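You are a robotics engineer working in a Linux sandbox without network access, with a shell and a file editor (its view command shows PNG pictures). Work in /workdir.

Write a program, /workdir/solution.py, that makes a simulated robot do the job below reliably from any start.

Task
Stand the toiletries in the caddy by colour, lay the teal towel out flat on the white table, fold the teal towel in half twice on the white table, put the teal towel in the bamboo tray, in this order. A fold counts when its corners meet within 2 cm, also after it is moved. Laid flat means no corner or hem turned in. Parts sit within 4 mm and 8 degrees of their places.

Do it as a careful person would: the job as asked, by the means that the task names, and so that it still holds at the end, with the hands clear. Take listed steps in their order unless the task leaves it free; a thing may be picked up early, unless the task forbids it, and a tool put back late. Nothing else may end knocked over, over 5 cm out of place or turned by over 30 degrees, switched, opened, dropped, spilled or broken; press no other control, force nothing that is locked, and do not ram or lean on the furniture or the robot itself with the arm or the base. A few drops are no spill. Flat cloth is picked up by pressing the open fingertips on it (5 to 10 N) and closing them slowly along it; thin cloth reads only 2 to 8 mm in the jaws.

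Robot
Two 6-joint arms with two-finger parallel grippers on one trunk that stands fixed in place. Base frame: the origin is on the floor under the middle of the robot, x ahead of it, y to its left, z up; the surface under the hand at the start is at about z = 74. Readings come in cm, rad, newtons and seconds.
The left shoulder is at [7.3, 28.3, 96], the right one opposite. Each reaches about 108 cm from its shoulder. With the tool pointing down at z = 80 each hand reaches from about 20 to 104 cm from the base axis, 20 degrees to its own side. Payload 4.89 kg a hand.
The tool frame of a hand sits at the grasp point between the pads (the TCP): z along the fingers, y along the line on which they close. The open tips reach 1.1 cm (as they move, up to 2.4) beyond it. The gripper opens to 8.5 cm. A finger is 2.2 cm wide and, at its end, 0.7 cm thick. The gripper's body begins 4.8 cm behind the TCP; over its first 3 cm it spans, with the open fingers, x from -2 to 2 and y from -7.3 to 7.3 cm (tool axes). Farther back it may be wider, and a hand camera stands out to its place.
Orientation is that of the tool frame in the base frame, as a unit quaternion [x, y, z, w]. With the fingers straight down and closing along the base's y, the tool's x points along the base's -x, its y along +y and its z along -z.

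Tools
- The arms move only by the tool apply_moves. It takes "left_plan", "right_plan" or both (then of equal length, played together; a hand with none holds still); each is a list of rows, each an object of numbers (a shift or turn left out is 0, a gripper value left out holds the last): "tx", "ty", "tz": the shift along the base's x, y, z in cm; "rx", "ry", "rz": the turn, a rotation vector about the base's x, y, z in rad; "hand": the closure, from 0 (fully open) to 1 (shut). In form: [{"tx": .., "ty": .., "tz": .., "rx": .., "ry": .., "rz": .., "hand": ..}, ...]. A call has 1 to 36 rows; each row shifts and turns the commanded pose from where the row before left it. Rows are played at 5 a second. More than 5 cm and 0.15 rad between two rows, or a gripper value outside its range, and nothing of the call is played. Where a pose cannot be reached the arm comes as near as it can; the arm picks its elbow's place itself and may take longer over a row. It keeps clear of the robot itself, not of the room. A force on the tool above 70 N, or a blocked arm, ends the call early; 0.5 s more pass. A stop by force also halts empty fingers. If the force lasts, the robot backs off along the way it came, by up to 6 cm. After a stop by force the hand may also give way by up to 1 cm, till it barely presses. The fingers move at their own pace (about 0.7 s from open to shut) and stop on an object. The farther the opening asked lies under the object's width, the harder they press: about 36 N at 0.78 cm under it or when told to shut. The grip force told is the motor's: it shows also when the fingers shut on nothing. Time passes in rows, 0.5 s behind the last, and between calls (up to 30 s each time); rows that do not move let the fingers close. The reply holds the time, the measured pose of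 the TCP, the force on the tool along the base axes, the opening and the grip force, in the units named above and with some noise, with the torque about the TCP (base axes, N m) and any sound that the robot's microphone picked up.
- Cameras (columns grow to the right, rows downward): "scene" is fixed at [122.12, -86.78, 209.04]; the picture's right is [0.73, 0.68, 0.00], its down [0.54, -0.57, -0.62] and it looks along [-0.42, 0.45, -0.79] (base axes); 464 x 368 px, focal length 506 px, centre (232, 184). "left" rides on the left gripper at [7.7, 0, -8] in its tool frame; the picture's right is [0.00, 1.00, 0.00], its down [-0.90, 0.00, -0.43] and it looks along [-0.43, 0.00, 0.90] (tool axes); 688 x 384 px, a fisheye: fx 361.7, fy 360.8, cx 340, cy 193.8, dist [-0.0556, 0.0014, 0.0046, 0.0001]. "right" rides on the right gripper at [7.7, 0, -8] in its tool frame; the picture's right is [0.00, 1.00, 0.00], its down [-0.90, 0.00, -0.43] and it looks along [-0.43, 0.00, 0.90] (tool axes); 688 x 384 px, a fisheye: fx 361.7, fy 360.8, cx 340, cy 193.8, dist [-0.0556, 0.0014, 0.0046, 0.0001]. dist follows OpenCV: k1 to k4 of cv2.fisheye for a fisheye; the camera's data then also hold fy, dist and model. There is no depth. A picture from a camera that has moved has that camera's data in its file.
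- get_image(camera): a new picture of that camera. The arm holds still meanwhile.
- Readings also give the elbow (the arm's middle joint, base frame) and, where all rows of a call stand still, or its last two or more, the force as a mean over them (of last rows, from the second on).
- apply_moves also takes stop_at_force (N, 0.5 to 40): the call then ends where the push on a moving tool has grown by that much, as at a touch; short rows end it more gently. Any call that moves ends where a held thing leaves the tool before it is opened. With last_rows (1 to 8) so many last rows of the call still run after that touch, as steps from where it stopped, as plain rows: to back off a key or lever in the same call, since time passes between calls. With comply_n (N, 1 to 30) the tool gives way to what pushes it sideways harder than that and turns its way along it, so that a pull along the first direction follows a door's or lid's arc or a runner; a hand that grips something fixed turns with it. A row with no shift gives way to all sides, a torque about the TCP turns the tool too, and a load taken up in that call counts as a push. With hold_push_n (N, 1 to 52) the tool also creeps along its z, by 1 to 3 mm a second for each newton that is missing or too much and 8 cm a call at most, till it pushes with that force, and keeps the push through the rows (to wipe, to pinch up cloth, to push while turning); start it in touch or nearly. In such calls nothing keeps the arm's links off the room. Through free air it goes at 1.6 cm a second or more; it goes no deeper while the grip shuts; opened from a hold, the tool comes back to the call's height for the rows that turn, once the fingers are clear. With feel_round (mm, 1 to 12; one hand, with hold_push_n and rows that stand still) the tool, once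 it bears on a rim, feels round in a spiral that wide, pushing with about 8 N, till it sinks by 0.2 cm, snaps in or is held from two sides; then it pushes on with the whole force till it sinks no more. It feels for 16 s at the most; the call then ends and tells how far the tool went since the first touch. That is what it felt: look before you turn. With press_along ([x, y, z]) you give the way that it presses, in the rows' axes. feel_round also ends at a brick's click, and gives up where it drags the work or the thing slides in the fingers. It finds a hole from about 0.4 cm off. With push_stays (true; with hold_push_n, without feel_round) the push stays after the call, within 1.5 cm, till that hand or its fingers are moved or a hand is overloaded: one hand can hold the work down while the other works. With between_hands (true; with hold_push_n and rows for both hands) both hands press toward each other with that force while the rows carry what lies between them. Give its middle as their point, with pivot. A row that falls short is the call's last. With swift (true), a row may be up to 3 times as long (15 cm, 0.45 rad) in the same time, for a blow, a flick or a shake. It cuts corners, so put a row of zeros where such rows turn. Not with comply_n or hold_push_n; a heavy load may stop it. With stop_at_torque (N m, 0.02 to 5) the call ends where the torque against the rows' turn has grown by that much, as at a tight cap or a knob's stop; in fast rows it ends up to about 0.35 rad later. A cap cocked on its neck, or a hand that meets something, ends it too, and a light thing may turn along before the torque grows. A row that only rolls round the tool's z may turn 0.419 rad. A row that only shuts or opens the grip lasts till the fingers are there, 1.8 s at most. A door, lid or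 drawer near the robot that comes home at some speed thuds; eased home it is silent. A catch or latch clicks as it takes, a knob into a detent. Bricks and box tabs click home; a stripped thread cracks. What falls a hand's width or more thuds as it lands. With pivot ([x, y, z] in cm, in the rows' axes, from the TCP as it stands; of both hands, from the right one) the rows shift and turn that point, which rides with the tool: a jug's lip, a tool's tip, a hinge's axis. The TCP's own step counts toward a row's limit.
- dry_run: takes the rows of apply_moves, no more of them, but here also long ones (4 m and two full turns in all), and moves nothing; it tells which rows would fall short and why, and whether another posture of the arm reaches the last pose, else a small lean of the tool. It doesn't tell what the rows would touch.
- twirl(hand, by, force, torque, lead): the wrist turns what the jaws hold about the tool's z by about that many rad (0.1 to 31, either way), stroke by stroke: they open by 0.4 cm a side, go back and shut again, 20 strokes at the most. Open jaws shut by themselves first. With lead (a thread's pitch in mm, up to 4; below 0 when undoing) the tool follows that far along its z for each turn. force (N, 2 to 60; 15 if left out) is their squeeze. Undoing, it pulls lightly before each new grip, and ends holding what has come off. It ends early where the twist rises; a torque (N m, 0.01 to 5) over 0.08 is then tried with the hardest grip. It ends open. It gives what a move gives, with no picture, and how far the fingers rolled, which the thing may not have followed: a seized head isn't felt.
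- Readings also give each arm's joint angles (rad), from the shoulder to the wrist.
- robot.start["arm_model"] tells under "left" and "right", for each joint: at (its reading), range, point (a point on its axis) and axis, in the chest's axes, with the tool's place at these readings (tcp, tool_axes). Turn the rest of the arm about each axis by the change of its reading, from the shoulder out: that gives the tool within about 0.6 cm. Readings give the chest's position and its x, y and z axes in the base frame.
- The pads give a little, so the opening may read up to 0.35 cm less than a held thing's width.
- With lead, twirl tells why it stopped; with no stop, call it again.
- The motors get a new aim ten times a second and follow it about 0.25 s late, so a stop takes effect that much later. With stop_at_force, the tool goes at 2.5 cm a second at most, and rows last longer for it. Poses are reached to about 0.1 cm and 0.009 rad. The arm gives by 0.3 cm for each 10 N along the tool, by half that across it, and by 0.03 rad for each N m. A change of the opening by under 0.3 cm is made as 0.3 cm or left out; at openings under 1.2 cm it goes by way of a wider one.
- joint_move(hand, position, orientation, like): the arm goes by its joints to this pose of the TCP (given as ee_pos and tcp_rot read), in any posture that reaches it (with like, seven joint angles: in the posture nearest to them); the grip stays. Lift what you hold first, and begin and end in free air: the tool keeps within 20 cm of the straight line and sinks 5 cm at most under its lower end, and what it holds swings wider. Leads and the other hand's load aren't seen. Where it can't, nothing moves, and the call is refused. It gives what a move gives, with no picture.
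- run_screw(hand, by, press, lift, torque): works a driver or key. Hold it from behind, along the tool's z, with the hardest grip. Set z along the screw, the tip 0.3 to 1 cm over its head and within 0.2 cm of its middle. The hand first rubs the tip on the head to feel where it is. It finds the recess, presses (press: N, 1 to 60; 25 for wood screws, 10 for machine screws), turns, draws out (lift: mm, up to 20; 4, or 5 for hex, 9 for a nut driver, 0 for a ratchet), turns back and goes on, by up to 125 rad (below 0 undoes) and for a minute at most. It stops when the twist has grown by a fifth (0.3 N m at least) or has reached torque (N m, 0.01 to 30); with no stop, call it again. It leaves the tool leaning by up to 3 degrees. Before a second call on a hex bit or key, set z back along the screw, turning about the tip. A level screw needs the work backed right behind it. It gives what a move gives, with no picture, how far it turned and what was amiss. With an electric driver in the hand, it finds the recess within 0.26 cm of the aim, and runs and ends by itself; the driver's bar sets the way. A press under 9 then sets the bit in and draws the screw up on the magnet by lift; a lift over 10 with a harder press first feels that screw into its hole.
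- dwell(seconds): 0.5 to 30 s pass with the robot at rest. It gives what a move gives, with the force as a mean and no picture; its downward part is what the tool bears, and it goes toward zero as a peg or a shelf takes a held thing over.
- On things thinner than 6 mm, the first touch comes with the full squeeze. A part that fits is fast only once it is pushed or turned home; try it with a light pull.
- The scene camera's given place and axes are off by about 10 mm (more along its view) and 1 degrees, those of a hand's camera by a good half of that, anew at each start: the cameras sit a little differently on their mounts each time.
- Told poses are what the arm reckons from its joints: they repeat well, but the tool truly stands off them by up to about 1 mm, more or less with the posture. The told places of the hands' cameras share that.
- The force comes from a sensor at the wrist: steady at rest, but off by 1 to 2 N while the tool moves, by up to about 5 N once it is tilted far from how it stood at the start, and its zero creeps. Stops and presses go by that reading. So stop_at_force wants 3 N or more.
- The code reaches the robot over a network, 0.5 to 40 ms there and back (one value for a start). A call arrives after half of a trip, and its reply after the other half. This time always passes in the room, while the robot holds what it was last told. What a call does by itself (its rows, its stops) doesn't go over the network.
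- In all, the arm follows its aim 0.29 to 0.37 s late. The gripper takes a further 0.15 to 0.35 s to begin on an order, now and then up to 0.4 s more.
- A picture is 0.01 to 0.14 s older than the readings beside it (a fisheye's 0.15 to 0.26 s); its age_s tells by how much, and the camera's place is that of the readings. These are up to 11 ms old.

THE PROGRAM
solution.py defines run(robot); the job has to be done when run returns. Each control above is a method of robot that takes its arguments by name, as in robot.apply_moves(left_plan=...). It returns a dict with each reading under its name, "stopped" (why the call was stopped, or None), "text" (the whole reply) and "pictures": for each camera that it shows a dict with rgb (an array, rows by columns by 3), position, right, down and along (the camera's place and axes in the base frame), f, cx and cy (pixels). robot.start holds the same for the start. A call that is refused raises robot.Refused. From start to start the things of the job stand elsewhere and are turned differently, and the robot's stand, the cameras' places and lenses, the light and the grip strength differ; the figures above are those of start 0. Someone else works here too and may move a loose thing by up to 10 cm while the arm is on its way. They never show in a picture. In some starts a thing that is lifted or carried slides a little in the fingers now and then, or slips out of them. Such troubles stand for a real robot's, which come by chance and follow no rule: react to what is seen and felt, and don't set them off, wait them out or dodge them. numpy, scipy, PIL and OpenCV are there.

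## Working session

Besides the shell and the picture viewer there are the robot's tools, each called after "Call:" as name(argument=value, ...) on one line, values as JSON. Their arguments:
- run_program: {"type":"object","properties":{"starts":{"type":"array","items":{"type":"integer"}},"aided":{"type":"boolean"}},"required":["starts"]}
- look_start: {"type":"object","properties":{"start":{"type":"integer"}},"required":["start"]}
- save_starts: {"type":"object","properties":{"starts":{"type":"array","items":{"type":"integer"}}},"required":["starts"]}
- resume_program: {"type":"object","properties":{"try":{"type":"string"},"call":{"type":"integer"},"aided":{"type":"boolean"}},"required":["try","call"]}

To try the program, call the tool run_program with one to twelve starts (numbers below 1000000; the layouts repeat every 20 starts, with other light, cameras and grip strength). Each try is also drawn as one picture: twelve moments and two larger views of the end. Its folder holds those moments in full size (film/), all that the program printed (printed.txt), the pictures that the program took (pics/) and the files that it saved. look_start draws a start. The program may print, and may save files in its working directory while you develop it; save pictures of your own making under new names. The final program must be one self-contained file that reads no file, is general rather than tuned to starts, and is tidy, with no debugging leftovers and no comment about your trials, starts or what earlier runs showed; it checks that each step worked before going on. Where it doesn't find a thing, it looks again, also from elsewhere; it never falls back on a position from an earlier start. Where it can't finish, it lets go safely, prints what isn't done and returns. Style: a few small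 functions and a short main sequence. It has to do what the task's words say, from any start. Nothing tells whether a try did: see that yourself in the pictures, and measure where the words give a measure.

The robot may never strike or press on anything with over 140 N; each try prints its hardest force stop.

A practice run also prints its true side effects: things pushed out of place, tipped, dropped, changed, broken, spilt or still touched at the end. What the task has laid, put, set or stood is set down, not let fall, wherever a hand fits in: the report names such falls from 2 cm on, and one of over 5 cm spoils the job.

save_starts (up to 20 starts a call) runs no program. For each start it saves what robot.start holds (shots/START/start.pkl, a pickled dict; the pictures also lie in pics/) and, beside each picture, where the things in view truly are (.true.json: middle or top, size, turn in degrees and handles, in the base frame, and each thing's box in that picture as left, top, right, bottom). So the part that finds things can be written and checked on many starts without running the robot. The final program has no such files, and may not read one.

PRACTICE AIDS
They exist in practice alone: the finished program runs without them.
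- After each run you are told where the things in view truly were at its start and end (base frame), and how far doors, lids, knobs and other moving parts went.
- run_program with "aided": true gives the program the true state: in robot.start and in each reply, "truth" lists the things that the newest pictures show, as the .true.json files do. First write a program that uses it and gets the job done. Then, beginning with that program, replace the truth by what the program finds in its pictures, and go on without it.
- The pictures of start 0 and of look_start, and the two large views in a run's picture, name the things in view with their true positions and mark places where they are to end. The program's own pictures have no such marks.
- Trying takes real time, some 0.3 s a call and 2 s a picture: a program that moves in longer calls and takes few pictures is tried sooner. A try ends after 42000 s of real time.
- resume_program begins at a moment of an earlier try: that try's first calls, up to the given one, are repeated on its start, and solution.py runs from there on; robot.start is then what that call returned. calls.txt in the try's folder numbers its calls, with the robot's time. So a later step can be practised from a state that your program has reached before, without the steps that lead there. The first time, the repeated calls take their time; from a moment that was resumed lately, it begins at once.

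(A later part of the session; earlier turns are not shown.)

```bash
cd /workdir; cat src/a_core.py src/b_move.py
```

```text
"""Stand the toiletries in the caddy, spread the towel, fold it twice and put it in the tray.

Lengths are in cm and angles in rad, in the base frame. A hand's pose is (x, y, z, yaw, pitch, roll):
the point between the shut fingertips, the turn about the vertical, the lean about the line on which
the fingers close, and the slope of that line. The hand's camera is on the side opposite to the yaw's
direction. A positive pitch swings the fingertips toward that side, a positive roll to the yaw's left.
"""
import collections
import contextlib
import itertools

import cv2
import numpy as np
from scipy import ndimage, optimize
from scipy.spatial.transform import Rotation

LEFT, RIGHT = "left", "right"
BOTH = (LEFT, RIGHT)
SIDE = {LEFT: 1, RIGHT: -1}
TIP = 2.4            # the shut fingertips, beyond the TCP
OPEN = 8.5
LOOK_DOWN = 0.44     # the pitch at which a hand's camera looks straight down
TABLE_Z = 74.0
CRUISE_Z = 91.0      # fingertips at this height pass over all that stands on the table
WALL_GAP = 6.5       # how far the arms may reach past the table's left edge, toward the wall
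UP = np.array([0.0, 0.0, 1.0])


class Trouble(Exception):
    """A step that could not be done."""


# ---------------------------------------------------------------- geometry

def unit(angle):
    return np.stack([np.cos(angle), np.sin(angle)], -1)


def heading(v):
    v = np.asarray(v)
    return np.arctan2(v[..., 1], v[..., 0])


def wrap(angle, period=2 * np.pi):
    return (angle + period / 2) % period - period / 2


def norm(v):
    return np.linalg.norm(v, axis=-1)


def lifted(xy, z):
    """Points of the plane, put at height z."""
    xy = np.asarray(xy, float)
    return np.concatenate([xy, np.broadcast_to(np.asarray(z, float)[..., None], xy.shape[:-1] + (1,))], -1)


def turned(xy, angle):
    c, s = np.cos(angle), np.sin(angle)
    return np.asarray(xy, float) @ np.array([[c, s], [-s, c]])


def grid(low, high, cell):
    lines = (np.arange(*line) for line in zip(low, high, np.broadcast_to(cell, 2)))
    return np.stack(np.meshgrid(*lines, indexing="ij"), -1)


def tool_axes(pose):
    """The tool's x, y and z axes as the columns of a matrix, for one pose or many."""
    pose = np.asarray(pose, float)
    yaw, pitch, roll = pose[..., 3], pose[..., 4:5], pose[..., 5:6]
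    back, left = lifted(-unit(yaw), 0), lifted(unit(yaw + np.pi / 2), 0)
    down, closing = np.sin(roll) * left - np.cos(roll) * UP, np.cos(roll) * left + np.sin(roll) * UP
    return np.stack([np.cos(pitch) * back - np.sin(pitch) * down, closing, np.sin(pitch) * back + np.cos(pitch) * down], -1)


def posed(xy, z=0.0, yaw=0.0, pitch=0.0, roll=0.0):
    """One pose or many, or a change of pose, from its parts."""
    return np.stack(np.broadcast_arrays(*np.moveaxis(np.asarray(xy, float), -1, 0), z, yaw, pitch, roll), -1)


def raised(pose, by):
    return pose + posed([0, 0], by)


def at_height(pose, z):
    pose = np.array(pose, float)
    pose[..., 2] = z
    return pose


def sampled(ways, step, turn=0.13):
    """Cut the hands' lines of poses into equally many steps, none longer than step and turn."""
    ways = np.array(ways, float)
    parts = [ways[:, :1]]
    for a, b in zip(ways.swapaxes(0, 1), ways.swapaxes(0, 1)[1:]):
        count = max(norm((b - a)[:, :3]).max() / step, norm((b - a)[:, 3:]).max() / turn)
        parts.append(np.linspace(a, b, int(np.ceil(count)) + 1, axis=1)[:, 1:])
    return np.concatenate(parts, 1)


# ---------------------------------------------------------------- the robot's shape

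def set_back(width):
    """How far the fingertips, at this opening, stay behind where they are when shut."""
    return 1.3 * (width / OPEN) ** 2.5


def hand_balls(width):
    """Balls (x, y, z, radius; tool axes, from the shut fingertips) that fill the hand."""
    half, back = width / 2, set_back(width)
    finger = [(x, half + 0.35, -back - z, 0.45) for x in (-0.7, 0.7) for z in (0.45, 1.6, 2.8)]
    finger += [(0, half + 0.9, -back - 4.2, 1.3), (0, half + 2.0, -back - 5.4, 1.4),
               (0, 0.3 * width + 3.2, -7.8, 1.9), (0, 0.2 * width + 3.6, -10.0, 1.9)]
    body = [(0, 0, -9.2, 2.0), (0, 0, -12.5, 3.9), (0, 0, -16.5, 4.0), (-4.5, 0, -12.3, 2.5), (8.2, 0, -11.6, 2.2)]
    return np.array(finger + [(x, -y, z, r) for x, y, z, r in finger] + body)


def arm_shape(hand, poses, width):
    """For each pose: the balls of hand and forearm, those of upper arm and base, and the reach to spare."""
    poses = np.atleast_2d(np.asarray(poses, float))
    axes, side, upper, fore = tool_axes(poses), SIDE[hand], 42.5, 39.2
    base, z = np.array([6.0, 42.0 * side, 96.0]), axes[:, :, 2]
    wrist = poses[:, :3] - 26.6 * z
    swing = heading(wrist - base) + side * np.arcsin(np.minimum(13.4 / norm((wrist - base)[:, :2]), 1))
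    ahead, across = lifted(unit(swing), 0), lifted(unit(swing + np.pi / 2), 0)
    link = np.cross(z, across)
    link /= norm(link)[:, None] + 1e-9
    knuckle = wrist - 10 * link
    out, rise = ((knuckle - base) * ahead).sum(1), knuckle[:, 2] - base[2]
    span = np.hypot(out, rise)
    slope = np.arctan2(rise, out) + np.arccos(np.clip((upper ** 2 + span ** 2 - fore ** 2) / (2 * upper * span), -1, 1))
    elbow = base + upper * (np.cos(slope)[:, None] * ahead + np.sin(slope)[:, None] * UP)
    twist = np.arctan2((np.cross(-link, axes[:, :, 0]) * -z).sum(1), (-link * axes[:, :, 0]).sum(1))
    twist = poses[:, 3] - swing + wrap(twist - poses[:, 3] + swing)
    spare = np.min([upper + fore - 1.5 - span, span - 14, out - 6, 20 * (2.9 - np.abs(twist)),
                    20 * (0.9 - np.abs((z * across).sum(1)))], 0)
    inward = -side * across
    end = knuckle - 12.7 * inward
    own = hand_balls(width)
    moving = [(wrist + 6 * z, 4.0), (wrist, 4.4), (wrist - 2 * z, 4.4), (wrist - 5 * link, 4.0), (knuckle, 4.4),
              (knuckle - 2 * link, 4.4), (end + 6 * inward, 4.0), (end - 1.2 * inward, 5.9)]
    moving += [(end + share * (elbow + 0.7 * inward - end), 4.6) for share in (0.18, 0.36, 0.54, 0.72)]
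    fixed = [(base + 13.8 * inward + share * (elbow - base), radius)
             for share, radius in ((0, 7.3), (0.2, 5.6), (0.4, 5.4), (0.6, 5.4), (0.8, 5.6), (1, 7.3))]
    fixed += [(elbow + 0.7 * inward, 6.2), (base + 0 * elbow, 7.3), (base - 10 * UP + 0 * elbow, 7.6)]
    moving, fixed = (np.stack([lifted(p, r) for p, r in balls], 1) for balls in (moving, fixed))
    placed = lifted(poses[:, None, :3] + np.einsum("nij,kj->nki", axes, own[:, :3]), own[:, 3])
    return np.concatenate([placed, moving], 1), fixed, spare


def ball_gap(a, b):
    """The least gap between two sets of balls, for each pose."""
    gaps = norm(a[:, :, None, :3] - b[:, None, :, :3]) - a[:, :, None, 3] - b[:, None, :, 3]
    return gaps.min((1, 2))


def arms_gap(left, right, width=OPEN):
    """The gap between the two arms, for each pair of poses."""
    a, b = (np.concatenate(arm_shape(hand, poses, width)[:2], 1) for hand, poses in zip(BOTH, (left, right)))
    coarse = a[0, :, 3] > 1
    return ball_gap(a[:, coarse], b[:, coarse])


class Room:
    """The table with the wall and fence beside it, and what stands on it as posts: x, y, radius, top."""

    def __init__(self):
        self.low, self.high = np.array([20.0, -70.0]), np.array([90.0, 49.0])
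        self.posts, self.items = {}, {}
        self.caddy = self.tray = None

    def ground(self, xy):
        return TRAY_FLOOR if in_box(xy, self.tray, TRAY_SIZE) else TABLE_Z

    def post_gap(self, balls, but=()):
        gaps = np.full(balls.shape[:2], 10.0)
        for posts in (p for name, p in self.posts.items() if name not in but and len(p)):
            reach = np.ptp(posts[:, :2], axis=0) / 2 + posts[:, 2].max() + 10
            near = (np.abs(balls[..., :2] - posts[:, :2].mean(0)) < reach).all(-1)
            near &= balls[..., 2] - balls[..., 3] < posts[:, 3].max() + 5
            aside = norm(balls[near][:, None, :2] - posts[:, :2]) - posts[:, 2]
            above = balls[near][:, None, 2] - posts[:, 3]
            gap = np.hypot(np.maximum(aside, 0), np.maximum(above, 0)) + np.minimum(np.maximum(aside, above), 0)
            gaps[near] = np.minimum(gaps[near], gap.min(1) - balls[near][:, 3])
        return gaps.min(1)

    def free_gap(self, xy):
        """How far these points of the table are from its edges and from all that stands on it."""
        cells = grid(self.low - 1, self.high + 1.1, 1.0)
        posts = np.vstack(list(self.posts.values()))
        gaps = np.minimum((norm(cells[..., None, :] - posts[:, :2]) - posts[:, 2]).min(-1),
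                          np.minimum(cells - self.low, self.high - cells).min(-1))
        return ndimage.map_coordinates(gaps, np.moveaxis(xy - cells[0, 0], -1, 0), order=1, mode="nearest")

    def clearance(self, hand, poses, width=OPEN, but=()):
        """For each pose, how far the arm stays from touching anything or running out of reach."""
        moving, fixed, spare = arm_shape(hand, poses, width)
        every = np.concatenate([moving, fixed], 1)
        x, y, z, r = np.moveaxis(every, -1, 0)
        beam = np.hypot(np.maximum(x - 17, 0), np.maximum(z - 80, 0)) - r
        mast = np.hypot(x - 3, y) - 4 - r
        coarse = moving[:, moving[0, :, 3] > 1]
        gaps = [spare, self.post_gap(moving[:, :-4], but), ball_gap(coarse[:, :-6], fixed) + 1,
                (self.high[1] + WALL_GAP - y - r).min(1), (self.high[0] - 1 - x - r).min(1),
                beam[:, :-2].min(1), mast.min(1), (coarse[..., 2] - coarse[..., 3]).min(1) - TABLE_Z]
        return np.min(gaps, 0)


# ---------------------------------------------------------------- moving the arms

def closure(width):
    return float(np.clip(1 - width / OPEN, 0, 1))


class Arms:
    """Moves the hands between poses, clear of the room, and takes their pictures."""

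    def __init__(self, robot, room):
        self.robot, self.room = robot, room
        self.pose, self.mount = ({hand: np.zeros(6) for hand in BOTH} for _ in range(2))
        self.aim = {}
        self.note(robot.start, BOTH)

    def note(self, reply, hands):
        """Take the hands' poses from a reply; their aim lies deeper by what the arm gives."""
        self.reply = reply
        for hand in hands:
            tcp, axes = np.array(reply[hand + "_ee_pos"]), Rotation.from_quat(reply[hand + "_tcp_rot"]).as_matrix()
            yaw = self.pose[hand][3] + wrap(heading(axes[:, 1]) - np.pi / 2 - self.pose[hand][3])
            self.pose[hand] = np.r_[tcp + TIP * axes[:, 2], yaw, np.arctan2(axes[2, 0], -axes[2, 2]), np.arcsin(axes[2, 1])]
            if hand in self.aim and np.abs(self.aim[hand][1] - axes).max() < 0.02:
                axes = self.aim[hand][1]
            push = self.force(hand)[2]
            self.aim[hand] = tcp - 0.03 * push * (push > 3) * UP, axes

    def force(self, hand):
        return np.array(self.reply[hand + "_force"])

    def width(self, hand):
        return self.reply[hand + "_gripper_width"]

    def rows(self, hand, path):
        rows, (tcp, axes) = [], self.aim[hand]
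        for pose in path:
            new_axes = tool_axes(pose)
            new_tcp = pose[:3] - TIP * new_axes[:, 2]
            change = np.r_[new_tcp - tcp, Rotation.from_matrix(new_axes @ axes.T).as_rotvec()]
            rows.append(dict(zip(("tx", "ty", "tz", "rx", "ry", "rz"), change.tolist())))
            tcp, axes = new_tcp, new_axes
        return rows, (tcp, axes)

    def play(self, paths, widths=(), **options):
        """One call, with a row for each pose of the paths; its first rows ask for these openings."""
        plans = {}
        for hand, path in paths.items():
            plans[hand + "_plan"], self.aim[hand] = self.rows(hand, path)
            self.pose[hand] = path[-1]
            for row, width in zip(plans[hand + "_plan"], widths):
                row["hand"] = closure(width)
        self.note(self.robot.apply_moves(**plans, **options), list(paths))

    def move(self, ways, step=4.2, width=None, persist=True, **options):
        """Take each hand along its line of poses, both in step. Returns why that ended early, if it did.

        With persist, the hands go on even if what they hold slips out.
        """
        hands = list(ways)
        paths = sampled([np.vstack([self.pose[hand], ways[hand]]) for hand in hands], step)[:, 1:]
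        while paths.size:
            count = min(paths.shape[1], 36)
            self.play(dict(zip(hands, paths[:, :count])), [] if width is None else [width], **options)
            now, stopped = np.array([self.pose[hand] for hand in hands])[:, None], self.reply["stopped"]
            apart = norm((paths[:, :count] - now) * [1, 1, 1, 10, 10, 10]).max(0)
            if stopped and persist and "left the tool" in stopped:
                count = apart.argmin()
            elif stopped or apart[-1] > 2.5:
                return stopped or "the arm fell short"
            paths = paths[:, count:]
            if paths.size:
                paths = sampled(np.concatenate([now, paths], 1), step * 1.01)[:, 1:]
        return None

    def grip(self, hands, widths, slide=0 * UP, **options):
        """Step the fingers through these openings, one to a row, sliding by so much for each cm they part."""
        shifts = np.outer(np.diff(widths, prepend=widths[0]), slide).tolist()
        rows = [{"hand": closure(width), "tx": x, "ty": y, "tz": z} for width, (x, y, z) in zip(widths, shifts)]
        self.note(self.robot.apply_moves(**{hand + "_plan": rows for hand in hands}, **options), hands)

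    def clearance(self, ways, width=OPEN, others=None, ends=0):
        """The least gap on the ways of one hand or both: to each other and, but for so many legs at the ends, to the room."""
        both = {**(others or self.pose), **dict(zip(ways, sampled(list(ways.values()), 4.0, 0.25)))}
        paths = sampled([way[ends:len(way) - ends] for way in ways.values()], 4.0, 0.25)
        paths = paths[:, min(ends, paths.shape[1] - 1):]
        return min(arms_gap(both[LEFT], both[RIGHT], width).min() - 0.5,
                   *(self.room.clearance(hand, path, width).min() for hand, path in zip(ways, paths)))

    def reaches(self, ways):
        """Whether the robot itself finds that it can follow these ways."""
        paths = sampled([np.vstack([self.pose[hand], way]) for hand, way in ways.items()], 15, 0.8)[:, 1:37]
        plans = {hand + "_plan": self.rows(hand, path)[0] for hand, path in zip(ways, paths)}
        with contextlib.suppress(self.robot.Refused):
            text = self.robot.dry_run(**plans)["text"]  #D
            if "fall short" in text: log("   dry", text[:200])  #D
            return "fall short" not in text  #D
            return "fall short" not in self.robot.dry_run(**plans)["text"]
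        return False

    def routes(self, goals, floor):
        """Ways to the goals, up to floor, over and down: the straight one, then ever wider detours.

        Where both hands go, one may wait for the other, or get out from under it before it rises.
        """
        chance = np.random.default_rng(0)
        for detour in np.linspace(0, 1, 250) ** 0.3:
            ways = {}
            for hand, goal in goals.items():
                first, last = (at_height(pose, max(pose[2], floor)) for pose in (self.pose[hand], goal))
                if len(goals) > 1 and detour * chance.random() > 0.4:
                    first = self.pose[hand]
                via = first + np.clip(np.c_[[1, 2]] / 3 + detour * chance.normal(0, 0.5), 0, 1) * (last - first)
                hub = chance.normal([50, 24 * SIDE[hand], first[2]], 10)
                via[:, :3] += detour * chance.random() * (hub - via[:, :3])
                via[:, 2] = np.maximum(via[:, 2], min(first[2], last[2]))
                ways[hand] = np.vstack([self.pose[hand], first, via, last, goal])
            yield ways

    def part(self, width):
        """Shift both hands a little, level, to where the arms have more room."""
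        steps = np.r_[7 * unit(np.arange(8) * np.pi / 4), [[0, 0]]]
        options = [{hand: self.pose[hand] + posed([0.3 * step, step]) for hand, step in zip(BOTH, pair)}
                   for pair in itertools.product(steps, repeat=2)]
        options.sort(key=lambda ways: -self.clearance(ways, width))
        if ways := next(filter(self.reaches, options[:6]), None):
            self.move(ways, step=2.0)

    def travel(self, goals, floor=CRUISE_Z, width=None, step=4.2):
        """Take hands to their goals by the first way that is well clear, or else by the clearest."""
        shape = max(width or 0, *(self.width(hand) for hand in goals))
        if len(goals) > 1 and arms_gap(self.pose[LEFT], self.pose[RIGHT], shape)[0] < 1.5:
            self.part(shape)
        straight, narrow = next(self.routes(goals, floor)), []
        at_start, at_goal = (self.clearance({hand: straight[hand][part] for hand in goals}, shape, ends=1) - 0.2
                             for part in ([0, 1, 1], [-2, -2, -1]))
        for ways in self.routes(goals, floor):
            gap = self.clearance(ways, shape, ends=1)
            if gap > min(max(at_start, 0.3), max(at_goal, -1), 2) and self.reaches(ways):
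                break
            narrow += [(-gap, ways)] if gap > -0.5 else []
        else:
            ways = next((ways for _, ways in sorted(narrow, key=lambda way: way[0])[:4] if self.reaches(ways)), None)
        stopped = self.move(ways, step, width) if ways else "there is no clear way for the hands"
        if stopped:
            raise Trouble(stopped)

    def look(self, camera, wait=0.6):
        """A picture, taken once the arms have come to rest."""
        self.reply = self.robot.dwell(seconds=wait)
        picture = self.robot.get_image(camera=camera)["pictures"][camera]
        return View(picture, self.mount.get(camera))

    def inspect(self, hand, point, distance, yaw=0.0, pitch=LOOK_DOWN, floor=CRUISE_Z - 4):
        """A picture of this point, from the clear pose that is most like the one asked for."""
        changes = sorted(itertools.product(np.arange(-3, 3.1, 0.25), (0, -0.2, 0.2, -0.4, 0.4, -0.6), (0, 4, 8)),
                         key=lambda change: np.abs(change) @ [1, 3, 0.15])
        poses = np.array([view_pose(point, distance + more, yaw + turn, pitch + lean) for turn, lean, more in changes])
        clear = (self.room.clearance(hand, poses) > 1.5) & (poses[:, 2] > floor)
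        clear &= arms_gap(*(poses if h == hand else self.pose[h] for h in BOTH)) > 4
        for pose in poses[clear][:20:4]:
            with contextlib.suppress(Trouble):
                self.travel({hand: pose}, floor)
                break
        return self.look(hand)


def view_pose(point, distance, yaw, pitch=LOOK_DOWN):
    """The pose from which a hand's camera has this point a little above the middle of its picture."""
    axes = tool_axes(posed([0, 0], 0, yaw, pitch))
    camera = point - distance * axes @ [-0.33, 0, 0.944]
    return np.r_[camera - axes @ [7.7, 0, -8 - TIP], yaw, pitch, 0]
```

```bash
cd /workdir; cat src/f_towel.py src/g_cloth.py
```

```text
# ---------------------------------------------------------------- seeing the towel

TOWEL = np.array([27.5, 41.0])
THICKNESS = 0.55
CELL = 0.2
WATCHING = {LEFT: posed([52, 17], 114, 0, 0.35), RIGHT: posed([66, -17], 112, 0, 0.2)}


def table_view(arms, camera, view=None):
    """A picture in which all that the other arm and the tall things cover counts as not seen."""
    view = view or arms.look(camera)
    posts = np.vstack(list(arms.room.posts.values()))
    posts = posts[posts[:, 3] > TABLE_Z + 3]
    balls = [np.c_[posts[:, :2], TABLE_Z + share * (posts[:, 3] - TABLE_Z - posts[:, 2] / 2), posts[:, 2] * 1.2]
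             for share in (0.4, 0.6, 0.8, 1)]
    balls += [part[0] + [0, 0, 0, 1.5] for hand in BOTH
              for part in arm_shape(hand, arms.pose[hand], OPEN)[hand == camera:2]]
    for *middle, radius in np.vstack(balls):
        if (middle - view.position) @ view.axes[2] > 0:
            size = 1.1 * view.picture["f"] * radius / norm(middle - view.position)
            cv2.circle(view.clear, view.project(middle).astype(int).tolist(), int(size) + 1, 0, -1)
    return view


class Cloth:
    """The towel as it shows from above: the cells that it covers, its outline (anticlockwise) and its corners."""

    def __init__(self, room, views, z):
        self.origin, self.z = room.low - 5, z
        points = lifted(grid(self.origin, room.high + 5, CELL), z)
        votes = weights = best = 0
        for view in views:
            rays = view.position - points
            sight = view.sample(view.clear, points) * rays[..., 2] / norm(rays)
            weight = sight ** 6 / norm(rays) ** 2
            votes, weights = votes + weight * view.sample(view.colour("teal"), points), weights + weight
            best = np.maximum(best, sight)
        covered = ndimage.gaussian_filter(votes / (weights + 1e-12), 1) > 0.5
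        covered = cv2.morphologyEx(covered.astype(np.uint8), cv2.MORPH_OPEN, np.ones((3, 3)))
        lines = cv2.findContours(covered, cv2.RETR_EXTERNAL, cv2.CHAIN_APPROX_NONE)[0]
        line = max(lines, key=cv2.contourArea, default=np.zeros((1, 1, 2), np.int32))
        self.area = cv2.contourArea(line) * CELL ** 2
        self.mask = cv2.drawContours(0 * covered, [line], 0, 1, -1)
        self.sight = ndimage.minimum_filter(best, 9)[line[:, 0, 1], line[:, 0, 0]]
        self.outline = ndimage.gaussian_filter1d(self.origin + CELL * line[:, 0, ::-1], 1, axis=0, mode="wrap")
        self.middle = self.origin + CELL * np.argwhere(self.mask).mean(0)
        back, ahead = (np.roll(self.outline, steps, 0) - self.outline for steps in (14, -14))
        self.angles = (heading(back) - heading(ahead)) % (2 * np.pi)
        self.inward = unit(heading(ahead) + self.angles / 2)
        self.corners = np.nonzero((self.angles == ndimage.minimum_filter1d(self.angles, 25, mode="wrap"))
                                  & (self.angles < 2.4))[0]

    def between(self, first, last):
        """The outline from one of its points on to another."""
        return np.roll(self.outline, -first, 0)[:(last - first) % len(self.outline) + 1]

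    def bulge(self, first, last):
        """How far the outline strays from the straight line between two of its points."""
        part = self.between(first, last) - self.outline[first]
        return np.abs(turned(part, -heading(part[-1]))[:, 1]).max()

    def rectangle(self):
        """The four corners, if the outline has just four straight sides that meet squarely; else None."""
        four = np.sort(sorted(self.corners, key=lambda k: self.angles[k])[:4])
        if len(four) < 4 or max(self.bulge(a, b) for a, b in zip(four, np.roll(four, -1))) > 1.3:
            return None
        corners = self.outline[four] - 0.25 * self.inward[four]
        directions = heading(np.roll(corners, -1, 0) - corners)
        square = np.abs(wrap(directions - np.roll(directions, 1) - np.pi / 2)).max() < 0.16
        return corners if square and np.abs(self.angles[four] - np.pi / 2).max() < 0.45 else None

    def box(self):
        """The towel's corners, or else those of the least box round it."""
        corners = self.rectangle()
        return cv2.boxPoints(cv2.minAreaRect(np.float32(self.outline))).astype(float) if corners is None else corners

    def drift(self, view, xy):
        """How far the cloth round xy lies from where it was seen, and the area that does not match even so."""
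        first = np.round((xy - self.origin) / CELL).astype(int)
        points = self.origin + CELL * (first + grid([-60, -60], [61, 61], 1))
        seen = evidence([view], "teal", lifted(points, self.z)).astype(np.float32)
        known = np.pad(self.mask, 68)[first[0]:first[0] + 137, first[1]:first[1] + 137]
        fits = cv2.matchTemplate(2 * known.astype(np.float32) - 1, seen, cv2.TM_CCORR)
        shifts = -CELL * grid([-8, -8], [9, 9], 1)
        misses = (np.abs(seen).sum() - fits) / 2 * CELL ** 2 + 0.8 * norm(shifts)
        return shifts.reshape(-1, 2)[misses.argmin()], misses.min()


def see_towel(arms):
    """Look the table over from above, till the whole outline of the towel has been seen steeply."""
    room = arms.room
    arms.travel(WATCHING)
    arms.grip(BOTH, [OPEN])
    views = [table_view(arms, hand) for hand in BOTH]
    spots = list(room.low + TABLE_SIZE * [[0.25, 0.25], [0.25, 0.7], [0.7, 0.25], [0.7, 0.7]])
    for _ in range(7):
        cloth = Cloth(room, views, TABLE_Z + 1)
        log("   cloth", len(views), round(cloth.area), round(cloth.sight.min(), 2))  #D
        if cloth.area > 100 and cloth.sight.min() > 0.75:
            break
        spot = cloth.outline[cloth.sight.argmin()] if cloth.area > 100 or not spots else spots.pop(0)
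        hand = LEFT if spot[1] > 0 else RIGHT
        views.append(table_view(arms, hand, arms.inspect(hand, lifted(spot, TABLE_Z), 42 + len(views), 0, 0.3)))
    if cloth.area < 100:
        raise Trouble("the towel is not to be seen")
    layers = min(TOWEL.prod() / cloth.area, 4)
    return Cloth(room, views, room.ground(cloth.middle) + 0.1 + layers * THICKNESS / 2)


def sides(corners):
    return norm(np.roll(corners, -1, 0) - corners)


def facing(corners, toward):
    """A box's corners, anticlockwise, beginning with the two that lie this way."""
    corners = corners[np.argsort(heading(corners - corners.mean(0)))]
    return np.roll(corners, -np.argmax(np.sin(heading(np.roll(corners, -1, 0) - corners) - toward)), 0)


# ---------------------------------------------------------------- holding cloth

PINCH = 4.6          # the opening with which the fingertips are set on the cloth
LOW = TABLE_Z + 0.9  # fingertips that hold cloth just off the table
HOVER = TABLE_Z + 9
ARMS_APART = 0.5
SCOOP_ROLL = 0.35


def way_gaps(arms, hand, ways, width):
    """The least clearance along each of many ways."""
    return arms.room.clearance(hand, ways.reshape(-1, 6), width).reshape(ways.shape[:2]).min(1)


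def variants(xy, heights, yaw, rolls=0.0):
    """Ways that take the fingertips through these places, with the hand turned by half turns and leaning."""
    return np.array([posed(xy, heights, flipped, pitch, rolls * np.cos(flipped - yaw))
                     for flipped in wrap(yaw, np.pi) + np.array([0, np.pi, -np.pi]) for pitch in (0, 0.15, -0.15, 0.3, -0.3)])


def assign(arms, grips, width, choices=BOTH):
    """All clear ways to give each grip, an array of ways to choose from, a hand and one of them; best first."""
    found = []
    for hands in itertools.permutations(choices, len(grips)):
        short = []
        for hand, ways in zip(hands, grips):
            gaps = np.minimum(way_gaps(arms, hand, ways, width), 2.0)
            costs = 4 * np.abs(ways[:, 0, 4]) + 0.15 * np.abs(ways[:, :, 3]).max(1)
            costs += 0.004 * norm(ways[:, :, :2] - [20, 42 * SIDE[hand]]).max(1)
            short.append([(gaps[k], costs[k], ways[k]) for k in np.argsort(costs) if gaps[k] > 0.3])
        for choice in itertools.product(*short):
            gaps, costs, ways = zip(*choice)
            ways = dict(zip(hands, ways))
            gap = min(*gaps, arms_gap(*(ways.get(hand, ASIDE[hand]) for hand in BOTH), width).min() - ARMS_APART)
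            found += [(sum(costs) - gap, ways)] if gap > 0.3 else []
    return [ways for _, ways in sorted(found, key=lambda entry: entry[0])]


def touch(arms, cloth, poses, opening):
    """Set the open fingertips on the cloth, if it still lies as it was seen. Returns whether it did."""
    arms.travel({hand: at_height(poses[hand], HOVER) if hand in poses else ASIDE[hand] for hand in BOTH},
                floor=HOVER + 3, width=opening)
    drifts = [cloth.drift(table_view(arms, hand), pose[:2]) for hand, pose in poses.items()]
    log("   drift", [(d[0].round(1).tolist(), round(d[1])) for d in drifts])  #D
    if max(miss for _, miss in drifts) > (25 if cloth.area > 450 else 50):
        return False
    for (hand, pose), (shift, _) in zip(poses.items(), drifts):
        arms.move({hand: [at_height(pose + posed(shift), HOVER - 2)]})
        arms.move({hand: [at_height(pose + posed(shift), TABLE_Z + 0.4 - set_back(opening))]}, step=0.3, stop_at_force=5)
    return True


def pinch(arms, cloth, poses):
    """Press the open fingertips on the cloth and close them slowly along it. Returns whether all then hold it."""
    hands = list(poses)
    if not touch(arms, cloth, poses, PINCH):
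        return False
    arms.grip(hands, [PINCH] * 3 + list(np.linspace(PINCH, 0, 10)) + [0], hold_push_n=7, press_along=[0, 0, -1])
    log("   pinch", [(hand, round(arms.pose[hand][2], 1), arms.width(hand)) for hand in hands])  #D
    if not arms.reply["stopped"]:
        arms.move({hand: [raised(arms.pose[hand], 1.5)] for hand in hands}, step=0.8)
        if holds_cloth(arms, hands):
            return True
    release(arms, hands, smooth=True)
    return False


def pinned(pin, widths, rolls):
    """For these openings and rolls, the poses that keep the upper fingertip where the rolled pose pin is."""
    poses = posed(pin[:2], *pin[2:5], np.sign(pin[5]) * rolls)
    axes, widths = tool_axes(poses), np.asarray(widths)[..., None]
    poses[..., :3] += set_back(widths) * axes[..., 2] - np.sign(pin[5]) * widths / 2 * axes[..., 1]
    return poses


def scoop(arms, cloth, pins, depth, gap):
    """Take all layers at an edge: one fingertip pins them so deep inside it, the other closes along the table.

    Returns whether the cloth still lay as it was seen.
    """
    opening, paths = depth + 1.0, {}
    firsts = {hand: pinned(pin, opening, 0.03) for hand, pin in pins.items()}
    if not touch(arms, cloth, firsts, opening):
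        return False
    widths = np.r_[opening, np.linspace(opening, gap, int(3 * (opening - gap)) + 1), gap]
    for hand, pin in pins.items():
        pin, spans = pin + (arms.pose[hand] - firsts[hand]) * [1, 1, 1, 0, 0, 0], np.maximum(widths, 1.0)
        thickness = pin[2] - arms.room.ground(pin[:2]) - 1.1 * abs(pin[4]) - 0.22
        log("   stack", thickness, arms.force(hand))  #D
        paths[hand] = pinned(raised(pin, -0.1), spans, np.clip(thickness / (spans + 0.7), 0.03, SCOOP_ROLL))
    arms.move({hand: path[:1] for hand, path in paths.items()})
    arms.play(paths, widths[1:])
    return True


def holds_cloth(arms, hands):
    return all(0.12 < arms.width(hand) < 3 for hand in hands)


def release(arms, hands, opening=PINCH, slide=0 * UP, smooth=False):
    """Open, sliding this way, and rise. To smooth a pinched fold out, the fingertips bear on it as they part."""
    widths = list(np.linspace(1.2, opening + 0.6, int(opening) + 2))
    if smooth:
        arms.grip(hands, [0] * 4 + widths, slide, hold_push_n=3, press_along=[0, 0, -1])
    arms.grip(hands, widths[-1:] if smooth else widths, slide)
    arms.move({hand: way_out(arms.pose[hand]) for hand in hands}, step=2.0)


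def way_out(pose):
    """Back along the fingers, then up, the roll undone."""
    back = np.r_[-tool_axes(pose)[:, 2], 0, 0, 0]
    return [pose + back, pose + 2 * back, pose + 3.5 * back, (pose + 3.5 * back) * [1, 1, 1, 1, 1, 0] + posed([0, 0], 5.5)]


def stretch(arms, most=2.5):
    """Draw the hands apart till the cloth between them is taut."""
    apart = posed(unit(heading(arms.pose[LEFT] - arms.pose[RIGHT])))
    span = norm((arms.pose[LEFT] - arms.pose[RIGHT])[:2])  #D
    arms.move({hand: [arms.pose[hand] + most * SIDE[hand] * apart] for hand in BOTH}, step=0.12, stop_at_force=4)
    log("   stretch", span, norm((arms.pose[LEFT] - arms.pose[RIGHT])[:2]), (arms.force(RIGHT) - arms.force(LEFT)) @ apart[:3] / 2)  #D


# ---------------------------------------------------------------- laying the towel out

GOING = np.array([0, 1 / 3, 2 / 3, 1, 1, 1, 1, 1])   # at each pose of a way: the share of the way to its start,
DRAWN = np.array([0, 0, 0, 0, 0.1, 0.4, 0.75, 1])    # and that of drawing the cloth out from there


def free_stretches(room, hang, breadth, extras, within=np.inf):
    """Rows of start, direction, length and merit, for drawing hanging cloth out by one of extras more than it hangs.

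    It then lies within this distance of the spot where the hands have the most room.
    """
    roomy = (room.low + room.high) / 2 * [0.5, 1] + [25, -1]
    starts = grid(room.low + 3, room.high, 2.5).reshape(-1, 2)
    starts = starts[(room.free_gap(starts) > 4) & (starts[:, 0] < 85) & (np.abs(starts[:, 1]) < 40)]
    angles, found = np.arange(-np.pi, np.pi, np.pi / 12), []
    for extra in extras:
        swept = grid([-1, -0.5], [hang + extra + 4.1, 0.51], np.array([(hang + extra + 5) / 10, 1 / 8]))
        swept = np.array([turned(swept.reshape(-1, 2) * [1, breadth], angle) for angle in angles])
        gaps = room.free_gap(starts[:, None, None] + swept).min(2)
        away = norm(starts[:, None] + (extra + hang / 2) * unit(angles) - roomy)
        i, j = np.nonzero((gaps > 1) & (away < within))
        merit = np.minimum(gaps[i, j], 4) + 0.1 * extra - 0.08 * away[i, j]
        found.append(np.c_[starts[i], angles[j], np.full(len(i), hang + extra), merit])
    return np.vstack(found)


def drawing_ways(poses, options, heights, rolls):
    """Ways, by option and hand, that lift the cloth, bring it over the start, turning as one, and draw it out.

    The fingertips go through these heights, and trail by these rolls.
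    """
    here, starts, turns = poses[:, :2].mean(0), options[:, None, :2], GOING * options[:, 5:]
    pulls = options[:, 3:4] * unit(options[:, 2])
    middles = here + GOING[:, None] * (starts - here) + DRAWN[:, None] * pulls[:, None]
    ways = [posed(middles + norm(pose[:2] - here) * unit(heading(pose[:2] - here) + turns), heights, pose[3] + turns,
                  pose[4], rolls * np.sin(pose[3] + options[:, 5:] - options[:, 2:3])) for pose in poses]
    return np.stack(ways, 1)


def plan_drawing(arms, poses, options, ahead, period, rolls, heights):
    """The ways for the best of these stretches that the hands can follow from their poses, or None.

    Without turning, the hands would have to draw toward ahead, give or take period.
    """
    room, hands = arms.room, list(poses)
    leaning = 0.6 * (GOING - DRAWN) * (not np.any(rolls))
    turns = wrap(options[:, 2] - ahead, period)
    options = np.c_[options, turns][np.argsort(0.5 * np.abs(turns) - options[:, 4])][:4000]
    best = -np.inf, None
    for first in range(0, len(options), 100):
        ways = drawing_ways(np.array(list(poses.values())), options[first:first + 100], heights, rolls)
        under = np.linspace(ways[:, 0, 1:3, :2], ways[:, -1, 1:3, :2], 5, axis=1).reshape(len(ways), 10, 2)
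        clear = room.post_gap(lifted(lifted(under, TABLE_Z + 7), 3)) > 1
        for k, hand in enumerate(hands):
            leans = np.array([ways[:, k] + posed([0, 0], pitch=sense * leaning) for sense in (0, 1, -1)])
            gaps = np.minimum(way_gaps(arms, hand, np.concatenate(leans), 1).reshape(3, -1), [[2], [1.9], [1.9]])
            ways[:, k] = leans[gaps.argmax(0), np.arange(len(ways))]
            clear &= gaps.max(0) > 1
        for way in ways[clear][:8]:
            gap = arms.clearance(dict(zip(hands, way)), 1, ASIDE)
            best = max(best, (gap - first / 500, dict(zip(hands, way))), key=lambda plan: plan[0]) if gap > 0.3 else best
            if best[0] > 0.9 - first / 250:
                return best[1]
    return best[1]


def holds_to_try(cloth, let_go_at, tries):
    """Where to take the towel up next, best first: the corners, the length that will hang, and its breadth.

    Best is a straight edge as long as one of the towel's own, by both of its ends. Failing that, the two
    ends of a diagonal, or else a single tip: from either, the towel falls open further.
    """
    found = []
    doubt = {k: 3 * max(cloth.angles[k] - 1.75, 0) + 1.5 * max(1.3 - cloth.angles[k], 0)
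             + 1.5 * (norm(let_go_at - cloth.outline[k]) < 7).any() for k in cloth.corners}
    for a, b in itertools.permutations(cloth.corners, 2):
        length, bulge = norm(cloth.outline[a] - cloth.outline[b]), cloth.bulge(a, b)
        for edge, other in (TOWEL, TOWEL[::-1]):
            if -3.5 < length - edge < 1.5 and bulge < 3 and cloth.area > 380:
                found.append((10 - doubt[a] - doubt[b] - bulge - 0.6 * abs(length - edge), (a, b), other - 3, edge))
        if a < b and length > norm(TOWEL) - 5 and tries % 4 != 3:
            found.append((4.5 - 0.5 * (doubt[a] + doubt[b]) - 0.3 * abs(length - norm(TOWEL)), (a, b), 24, length))
    for k in cloth.corners:
        far = norm(let_go_at - cloth.outline[k]).min() if len(let_go_at) else norm(cloth.outline[k] - cloth.middle)
        found.append((0.03 * far - 1 - 0.5 * abs(cloth.angles[k] - 1.5), (k,), norm(TOWEL) - 3, 18))
    log("   holds", [(round(float(f[0]), 1), [cloth.outline[k].round(0).tolist() for k in f[1]]) for f in sorted(found, reverse=True)[:4]])  #D
    return [hold[1:] for hold in sorted(found, reverse=True)]


def plan_lay(arms, points, yaw, options, ahead, period, rolls, heights):
    """The ways by plan_drawing for hands that pinch the cloth at these points, or None."""
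    for ways in assign(arms, [variants(xy, (LOW, HOVER, heights[0]), yaw) for xy in points], PINCH)[:4]:
        ways = plan_drawing(arms, {hand: way[0] for hand, way in ways.items()}, options, ahead, period, rolls, heights)
        log("   plan", np.round(points, 1).tolist(), ways and {h: w[[0, 3, -1]].round(1).tolist() for h, w in ways.items()}, ways and round(arms.clearance(ways, 1, ASIDE), 1))  #D
        if ways:
            return ways
    return None


def drawn_toward(ways):
    way = next(iter(ways.values()))
    return heading(way[-1] - way[3])


def draw_out(arms, ways):
    """Lift the held cloth till it hangs still, taut between the hands, and draw it out along the ways."""
    arms.move({hand: way[:4] for hand, way in ways.items()}, step=2.5)
    if len(ways) == 2 and holds_cloth(arms, ways):
        stretch(arms)
    arms.robot.dwell(seconds=1.5)
    DEBUG(arms, "up", list(ways))  #D
    arms.move({hand: way[4:] + posed((arms.pose[hand] - way[3])[:2]) for hand, way in ways.items()}, step=1.8)
    DEBUG(arms, "down", list(ways))  #D


def spread(arms, cloth, let_go_at, tries):
    """Take the towel up and draw it out over the table once. Returns where the hands let go of it."""
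    for corners, hang, breadth in holds_to_try(cloth, let_go_at, tries):
        points = [cloth.outline[k] + (1.9 + max(1.5 - cloth.angles[k], 0)) * cloth.inward[k] for k in corners]
        yaw = heading(points[1] - points[0] if len(points) == 2 else cloth.inward[corners[0]])
        ahead, period = yaw - np.pi / 2 * (len(points) - 1), 2 * np.pi if breadth in TOWEL else np.pi
        heights = LOW + np.interp(GOING + DRAWN, [0, 1, 2], [12, hang + 1.5, 0])
        options = free_stretches(arms.room, hang, breadth, (10, 5, 1))
        if ways := plan_lay(arms, points, yaw, options, ahead, period, 0, heights):
            if pinch(arms, cloth, {hand: way[0] for hand, way in ways.items()}):
                draw_out(arms, ways)
                release(arms, list(ways), PINCH, lifted(0.6 * unit(drawn_toward(ways)), 0), smooth=True)
            return np.array([arms.pose[hand][:2] for hand in ways])
    raise Trouble("there is no way to take the towel up")
```

```bash
cd /workdir; cat src/h_fold.py; cat dev/q.py dev/main_r5.py dev/br.sh dev/build.sh
```

```text
# ---------------------------------------------------------------- folding the towel

# With how many hands an edge is held, how deep, how far from its ends and with what gap; how far beyond the other edge
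# it is aimed and how far aside, for the layers shift as they bend; how high it is let go, and with what opening.
Fold = collections.namedtuple("Fold", "hands depth inset gap roll beyond aside height opening")
FIRST_FOLD = Fold(2, 3.8, 2.0, 0.8, 0.05, 0.7, 0.6, 1.1, 3.0)
SECOND_FOLD = Fold(1, 4.6, 5.0, 1.1, 0.25, 0.9, 0.0, 1.5, 3.6)
DRAG_DEPTH = 3.0
Q = dict(gap3=0.0, open3=3.4, z2=3.0, z3=5.5, z4=2.2)  #D


def halved(corners, toward):
    """The corners of a box once it is folded in half this way."""
    a, b, c, d = facing(corners, toward)
    return np.array([a, b, (b + c) / 2, (a + d) / 2])


def plan_fold(arms, corners, fold, toward, other):
    """Ways for the hands that lay an edge over on the opposite one, which lies toward, or None; and their last roll.

    Each begins where the open hand is set down and goes on where it has shut. The other fold is made toward other.
    """
    a, b, c, d = facing(corners, toward + np.pi)
    along, over = unit(heading(b - a)), unit(heading(c + d - a - b))
    shares = np.array([0, 0, 0.03, 0.25, 0.45, 0.55, 0.75, 0.9, 1])
    lines = [(first + inset + fold.depth * over, last + inset + fold.aside * unit(other) - (fold.depth - fold.beyond) * over)
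             for first, last, inset in ((a, d, fold.inset * along), (b, c, -fold.inset * along))]
    lines = sorted(lines, key=lambda line: -line[0] @ unit(other))[:fold.hands]
    arch = 0.85 * np.minimum(shares, 1 - shares) * norm(lines[0][0] - lines[0][1]) + 1.5 * (shares > 0) * (shares < 0.4)
    landing = np.outer(np.arange(len(shares)) == 0, -(fold.depth + 1) / 2 * over)
    for roll in (0.8, 0.65, 0.5):
        rolls = np.r_[0, np.interp(shares[1:], [0, 0.5, 1], [-fold.roll, 0.1, roll])]
        grips = [variants(p + np.outer(shares, q - p) + landing, LOW + fold.height * shares + arch,
                          heading(over) + np.pi / 2, rolls) for p, q in lines]
        for ways in assign(arms, grips, PINCH)[:1]:
            return ways, roll
    return None, 0


def curves(start, angle, end, last_angle):
    """Smooth lines from a place and direction to another, as rows of x, y and direction; short and gentle ones first."""
    t, found = np.linspace(0, 1, 25)[:, None], []
    for lead, trail in itertools.product((5, 12, 22, 35), repeat=2):
        points = np.array([start, start + lead * unit(angle), end - trail * unit(last_angle), end])[:, None]
        for _ in range(2):
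            points = (1 - t) * points[:-1] + t * points[1:]
        found.append(lifted((1 - t) * points[0] + t * points[1], np.unwrap(heading(points[1] - points[0]))))
    steps = np.diff(found, axis=1)
    return np.array(found)[np.argsort((norm(steps[..., :2]) + 150 * steps[..., 2] ** 2 / norm(steps[..., :2])).sum(1))]


def plan_drag(arms, corners, ahead):
    """The way for the right hand that draws the folded towel, by its end that lies ahead, into the tray; or None.

    It begins where the open hand is set down. The towel trails the hand round to the tray's far end and over its rim.
    """
    room, (a, b, c, d) = arms.room, facing(corners, ahead)
    ahead, length, inward = heading(a + b - c - d), norm(a + b - c - d) / 2, wrap(room.tray[2], np.pi) + np.pi
    trail, rim = 0.7 * length - DRAG_DEPTH, room.tray[:2] - TRAY_SIZE[0] / 2 * unit(inward)
    onward = np.array([1, 0.5 * length + 10, 0.5 * length + 17.8])
    for curve in curves(0.15 * (a + b) + 0.35 * (c + d), ahead, rim - (3 + 0.7 * length) * unit(inward), inward):
        xy = curve[:, :2] + trail * unit(curve[:, 2])
        edges = np.array([p + side * norm(a - b) / 2 * unit(curve[:, 2] + np.pi / 2) for p in (curve[:, :2], xy) for side in (1, -1)])
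        xy = np.vstack([xy[0] + (DRAG_DEPTH + 1) / 2 * unit(ahead), xy[0], xy, xy[-1] + np.outer(onward, unit(inward))])
        heights = TABLE_Z + np.r_[0.9, 0.9, [Q['z2']] * len(curve), Q['z3'], Q['z3'], Q['z4']]
        ways = variants(xy, heights, ahead + np.pi / 2, SCOOP_ROLL * (np.arange(len(xy)) > 0))
        ways[..., 3] += np.pad(curve[:, 2] - curve[0, 2], (2, 3), "edge")
        if room.free_gap(edges).min() > 0 and np.abs(np.diff(curve[:, 2])).max() < 0.8:
            for choice in assign(arms, [ways[np.abs(ways[:, 0, 4]) < 0.2]], PINCH, [RIGHT])[:1]:
                return choice[RIGHT]
    return None


def fold_over(arms, cloth, fold, toward, other):
    """Fold the towel in half. Returns whether the hands found it where it was seen."""
    ways, roll = plan_fold(arms, cloth.box(), fold, toward, other)
    if not ways:
        raise Trouble("there is no room to fold the towel")
    TRACK(3 - fold.hands, cloth.middle, toward, other, roll=roll, pitch=[w[0, 4] for w in ways.values()], hands=list(ways))  #D
    if not scoop(arms, cloth, {hand: way[1] for hand, way in ways.items()}, fold.depth, fold.gap):
        return False
    DEBUG(arms, "pinched", list(ways))  #D
    arms.move({hand: way[2:] for hand, way in ways.items()}, step=1.6)
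    DEBUG(arms, "down", list(ways))  #D
    release(arms, list(ways), fold.opening, 0.3 * UP)
    return True


def put_in_tray(arms, cloth, ahead):
    """Draw the folded towel into the tray by its closed end, which lies ahead. Returns where that end then lies."""
    way = plan_drag(arms, cloth.box(), ahead)
    if way is None:
        raise Trouble("there is no way to take the towel to the tray")
    TRACK(3, cloth.middle, 0, 0, pitch=way[0, 4], turn=np.abs(np.diff(way[:, 3])).sum())  #D
    if not scoop(arms, cloth, {RIGHT: way[1]}, DRAG_DEPTH, Q['gap3']):
        return ahead
    DEBUG(arms, "pinched", [RIGHT])  #D
    TRACK(4, cloth.middle, way[-1, 3] - way[0, 3], 0)  #D
    arms.move({RIGHT: way[2:-3]}, step=2.0, persist=False)
    DEBUG(arms, "runin", [RIGHT])  #D
    arms.move({RIGHT: way[-3:]}, step=1.5, persist=False)
    DEBUG(arms, "down", [RIGHT])  #D
    ahead += arms.pose[RIGHT][3] - way[0, 3]
    release(arms, [RIGHT], Q['open3'])
    return ahead
T1, T2, STEPS = np.pi, -1.57, '3'
_rec = rec
def rec(tag, **more):
    _rec(tag, **more); C = towel_truth()[_X['order']]; R = np.c_[turned(C[:, :2] - C[0, :2], -_X['u']) * [1, _X['v']], C[:, 2] - 74]
    print(_S['n'], tag, 'c0', g1(C[0, :2]), 'x', g1(R[1:, 0]), 'y', g1(R[1:, 1]), 'z', g1(R[:, 2]), 'w', g1(more.get('w', [])), 'g', g1(more.get('g', [])), more.get('roll', ''), more.get('pitch', ''))
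def run(robot):
    arms = resumed(robot); cloth = see_towel(arms)
    if '1' in STEPS:
        fold_over(arms, cloth, FIRST_FOLD, T1, T2); cloth = see_towel(arms); rec('1done')
    if '2' in STEPS:
        fold_over(arms, cloth, SECOND_FOLD, T2, T1); cloth = see_towel(arms); rec('2done'); views(arms, cloth, '2', (2,))
    if '3' in STEPS:
        if STEPS == '3': _X.update(order=list(np.argsort(towel_truth()[:, 2])), u=T2, v=np.sign(np.sin(T1 - T2)))
        put_in_tray(arms, cloth, T2 + np.pi); arms.grip(BOTH, [OPEN]); arms.look(RIGHT); cloth.middle = arms.room.tray[:2]; views(arms, cloth, '3', (2,)); rec('3done')
sh dev/build.sh dev/caddies.py dev/head.py dev/res.py dev/track.py dev/q.py dev/main_r5.py dev/dbg.py; python -m py_compile solution.py
#!/bin/sh
# usage: build.sh [extra files]  -> solution.py ; also dev/lib.py (sources only)
cd /workdir; cat src/*.py > dev/lib.py; cat src/*.py "$@" > solution.py
```

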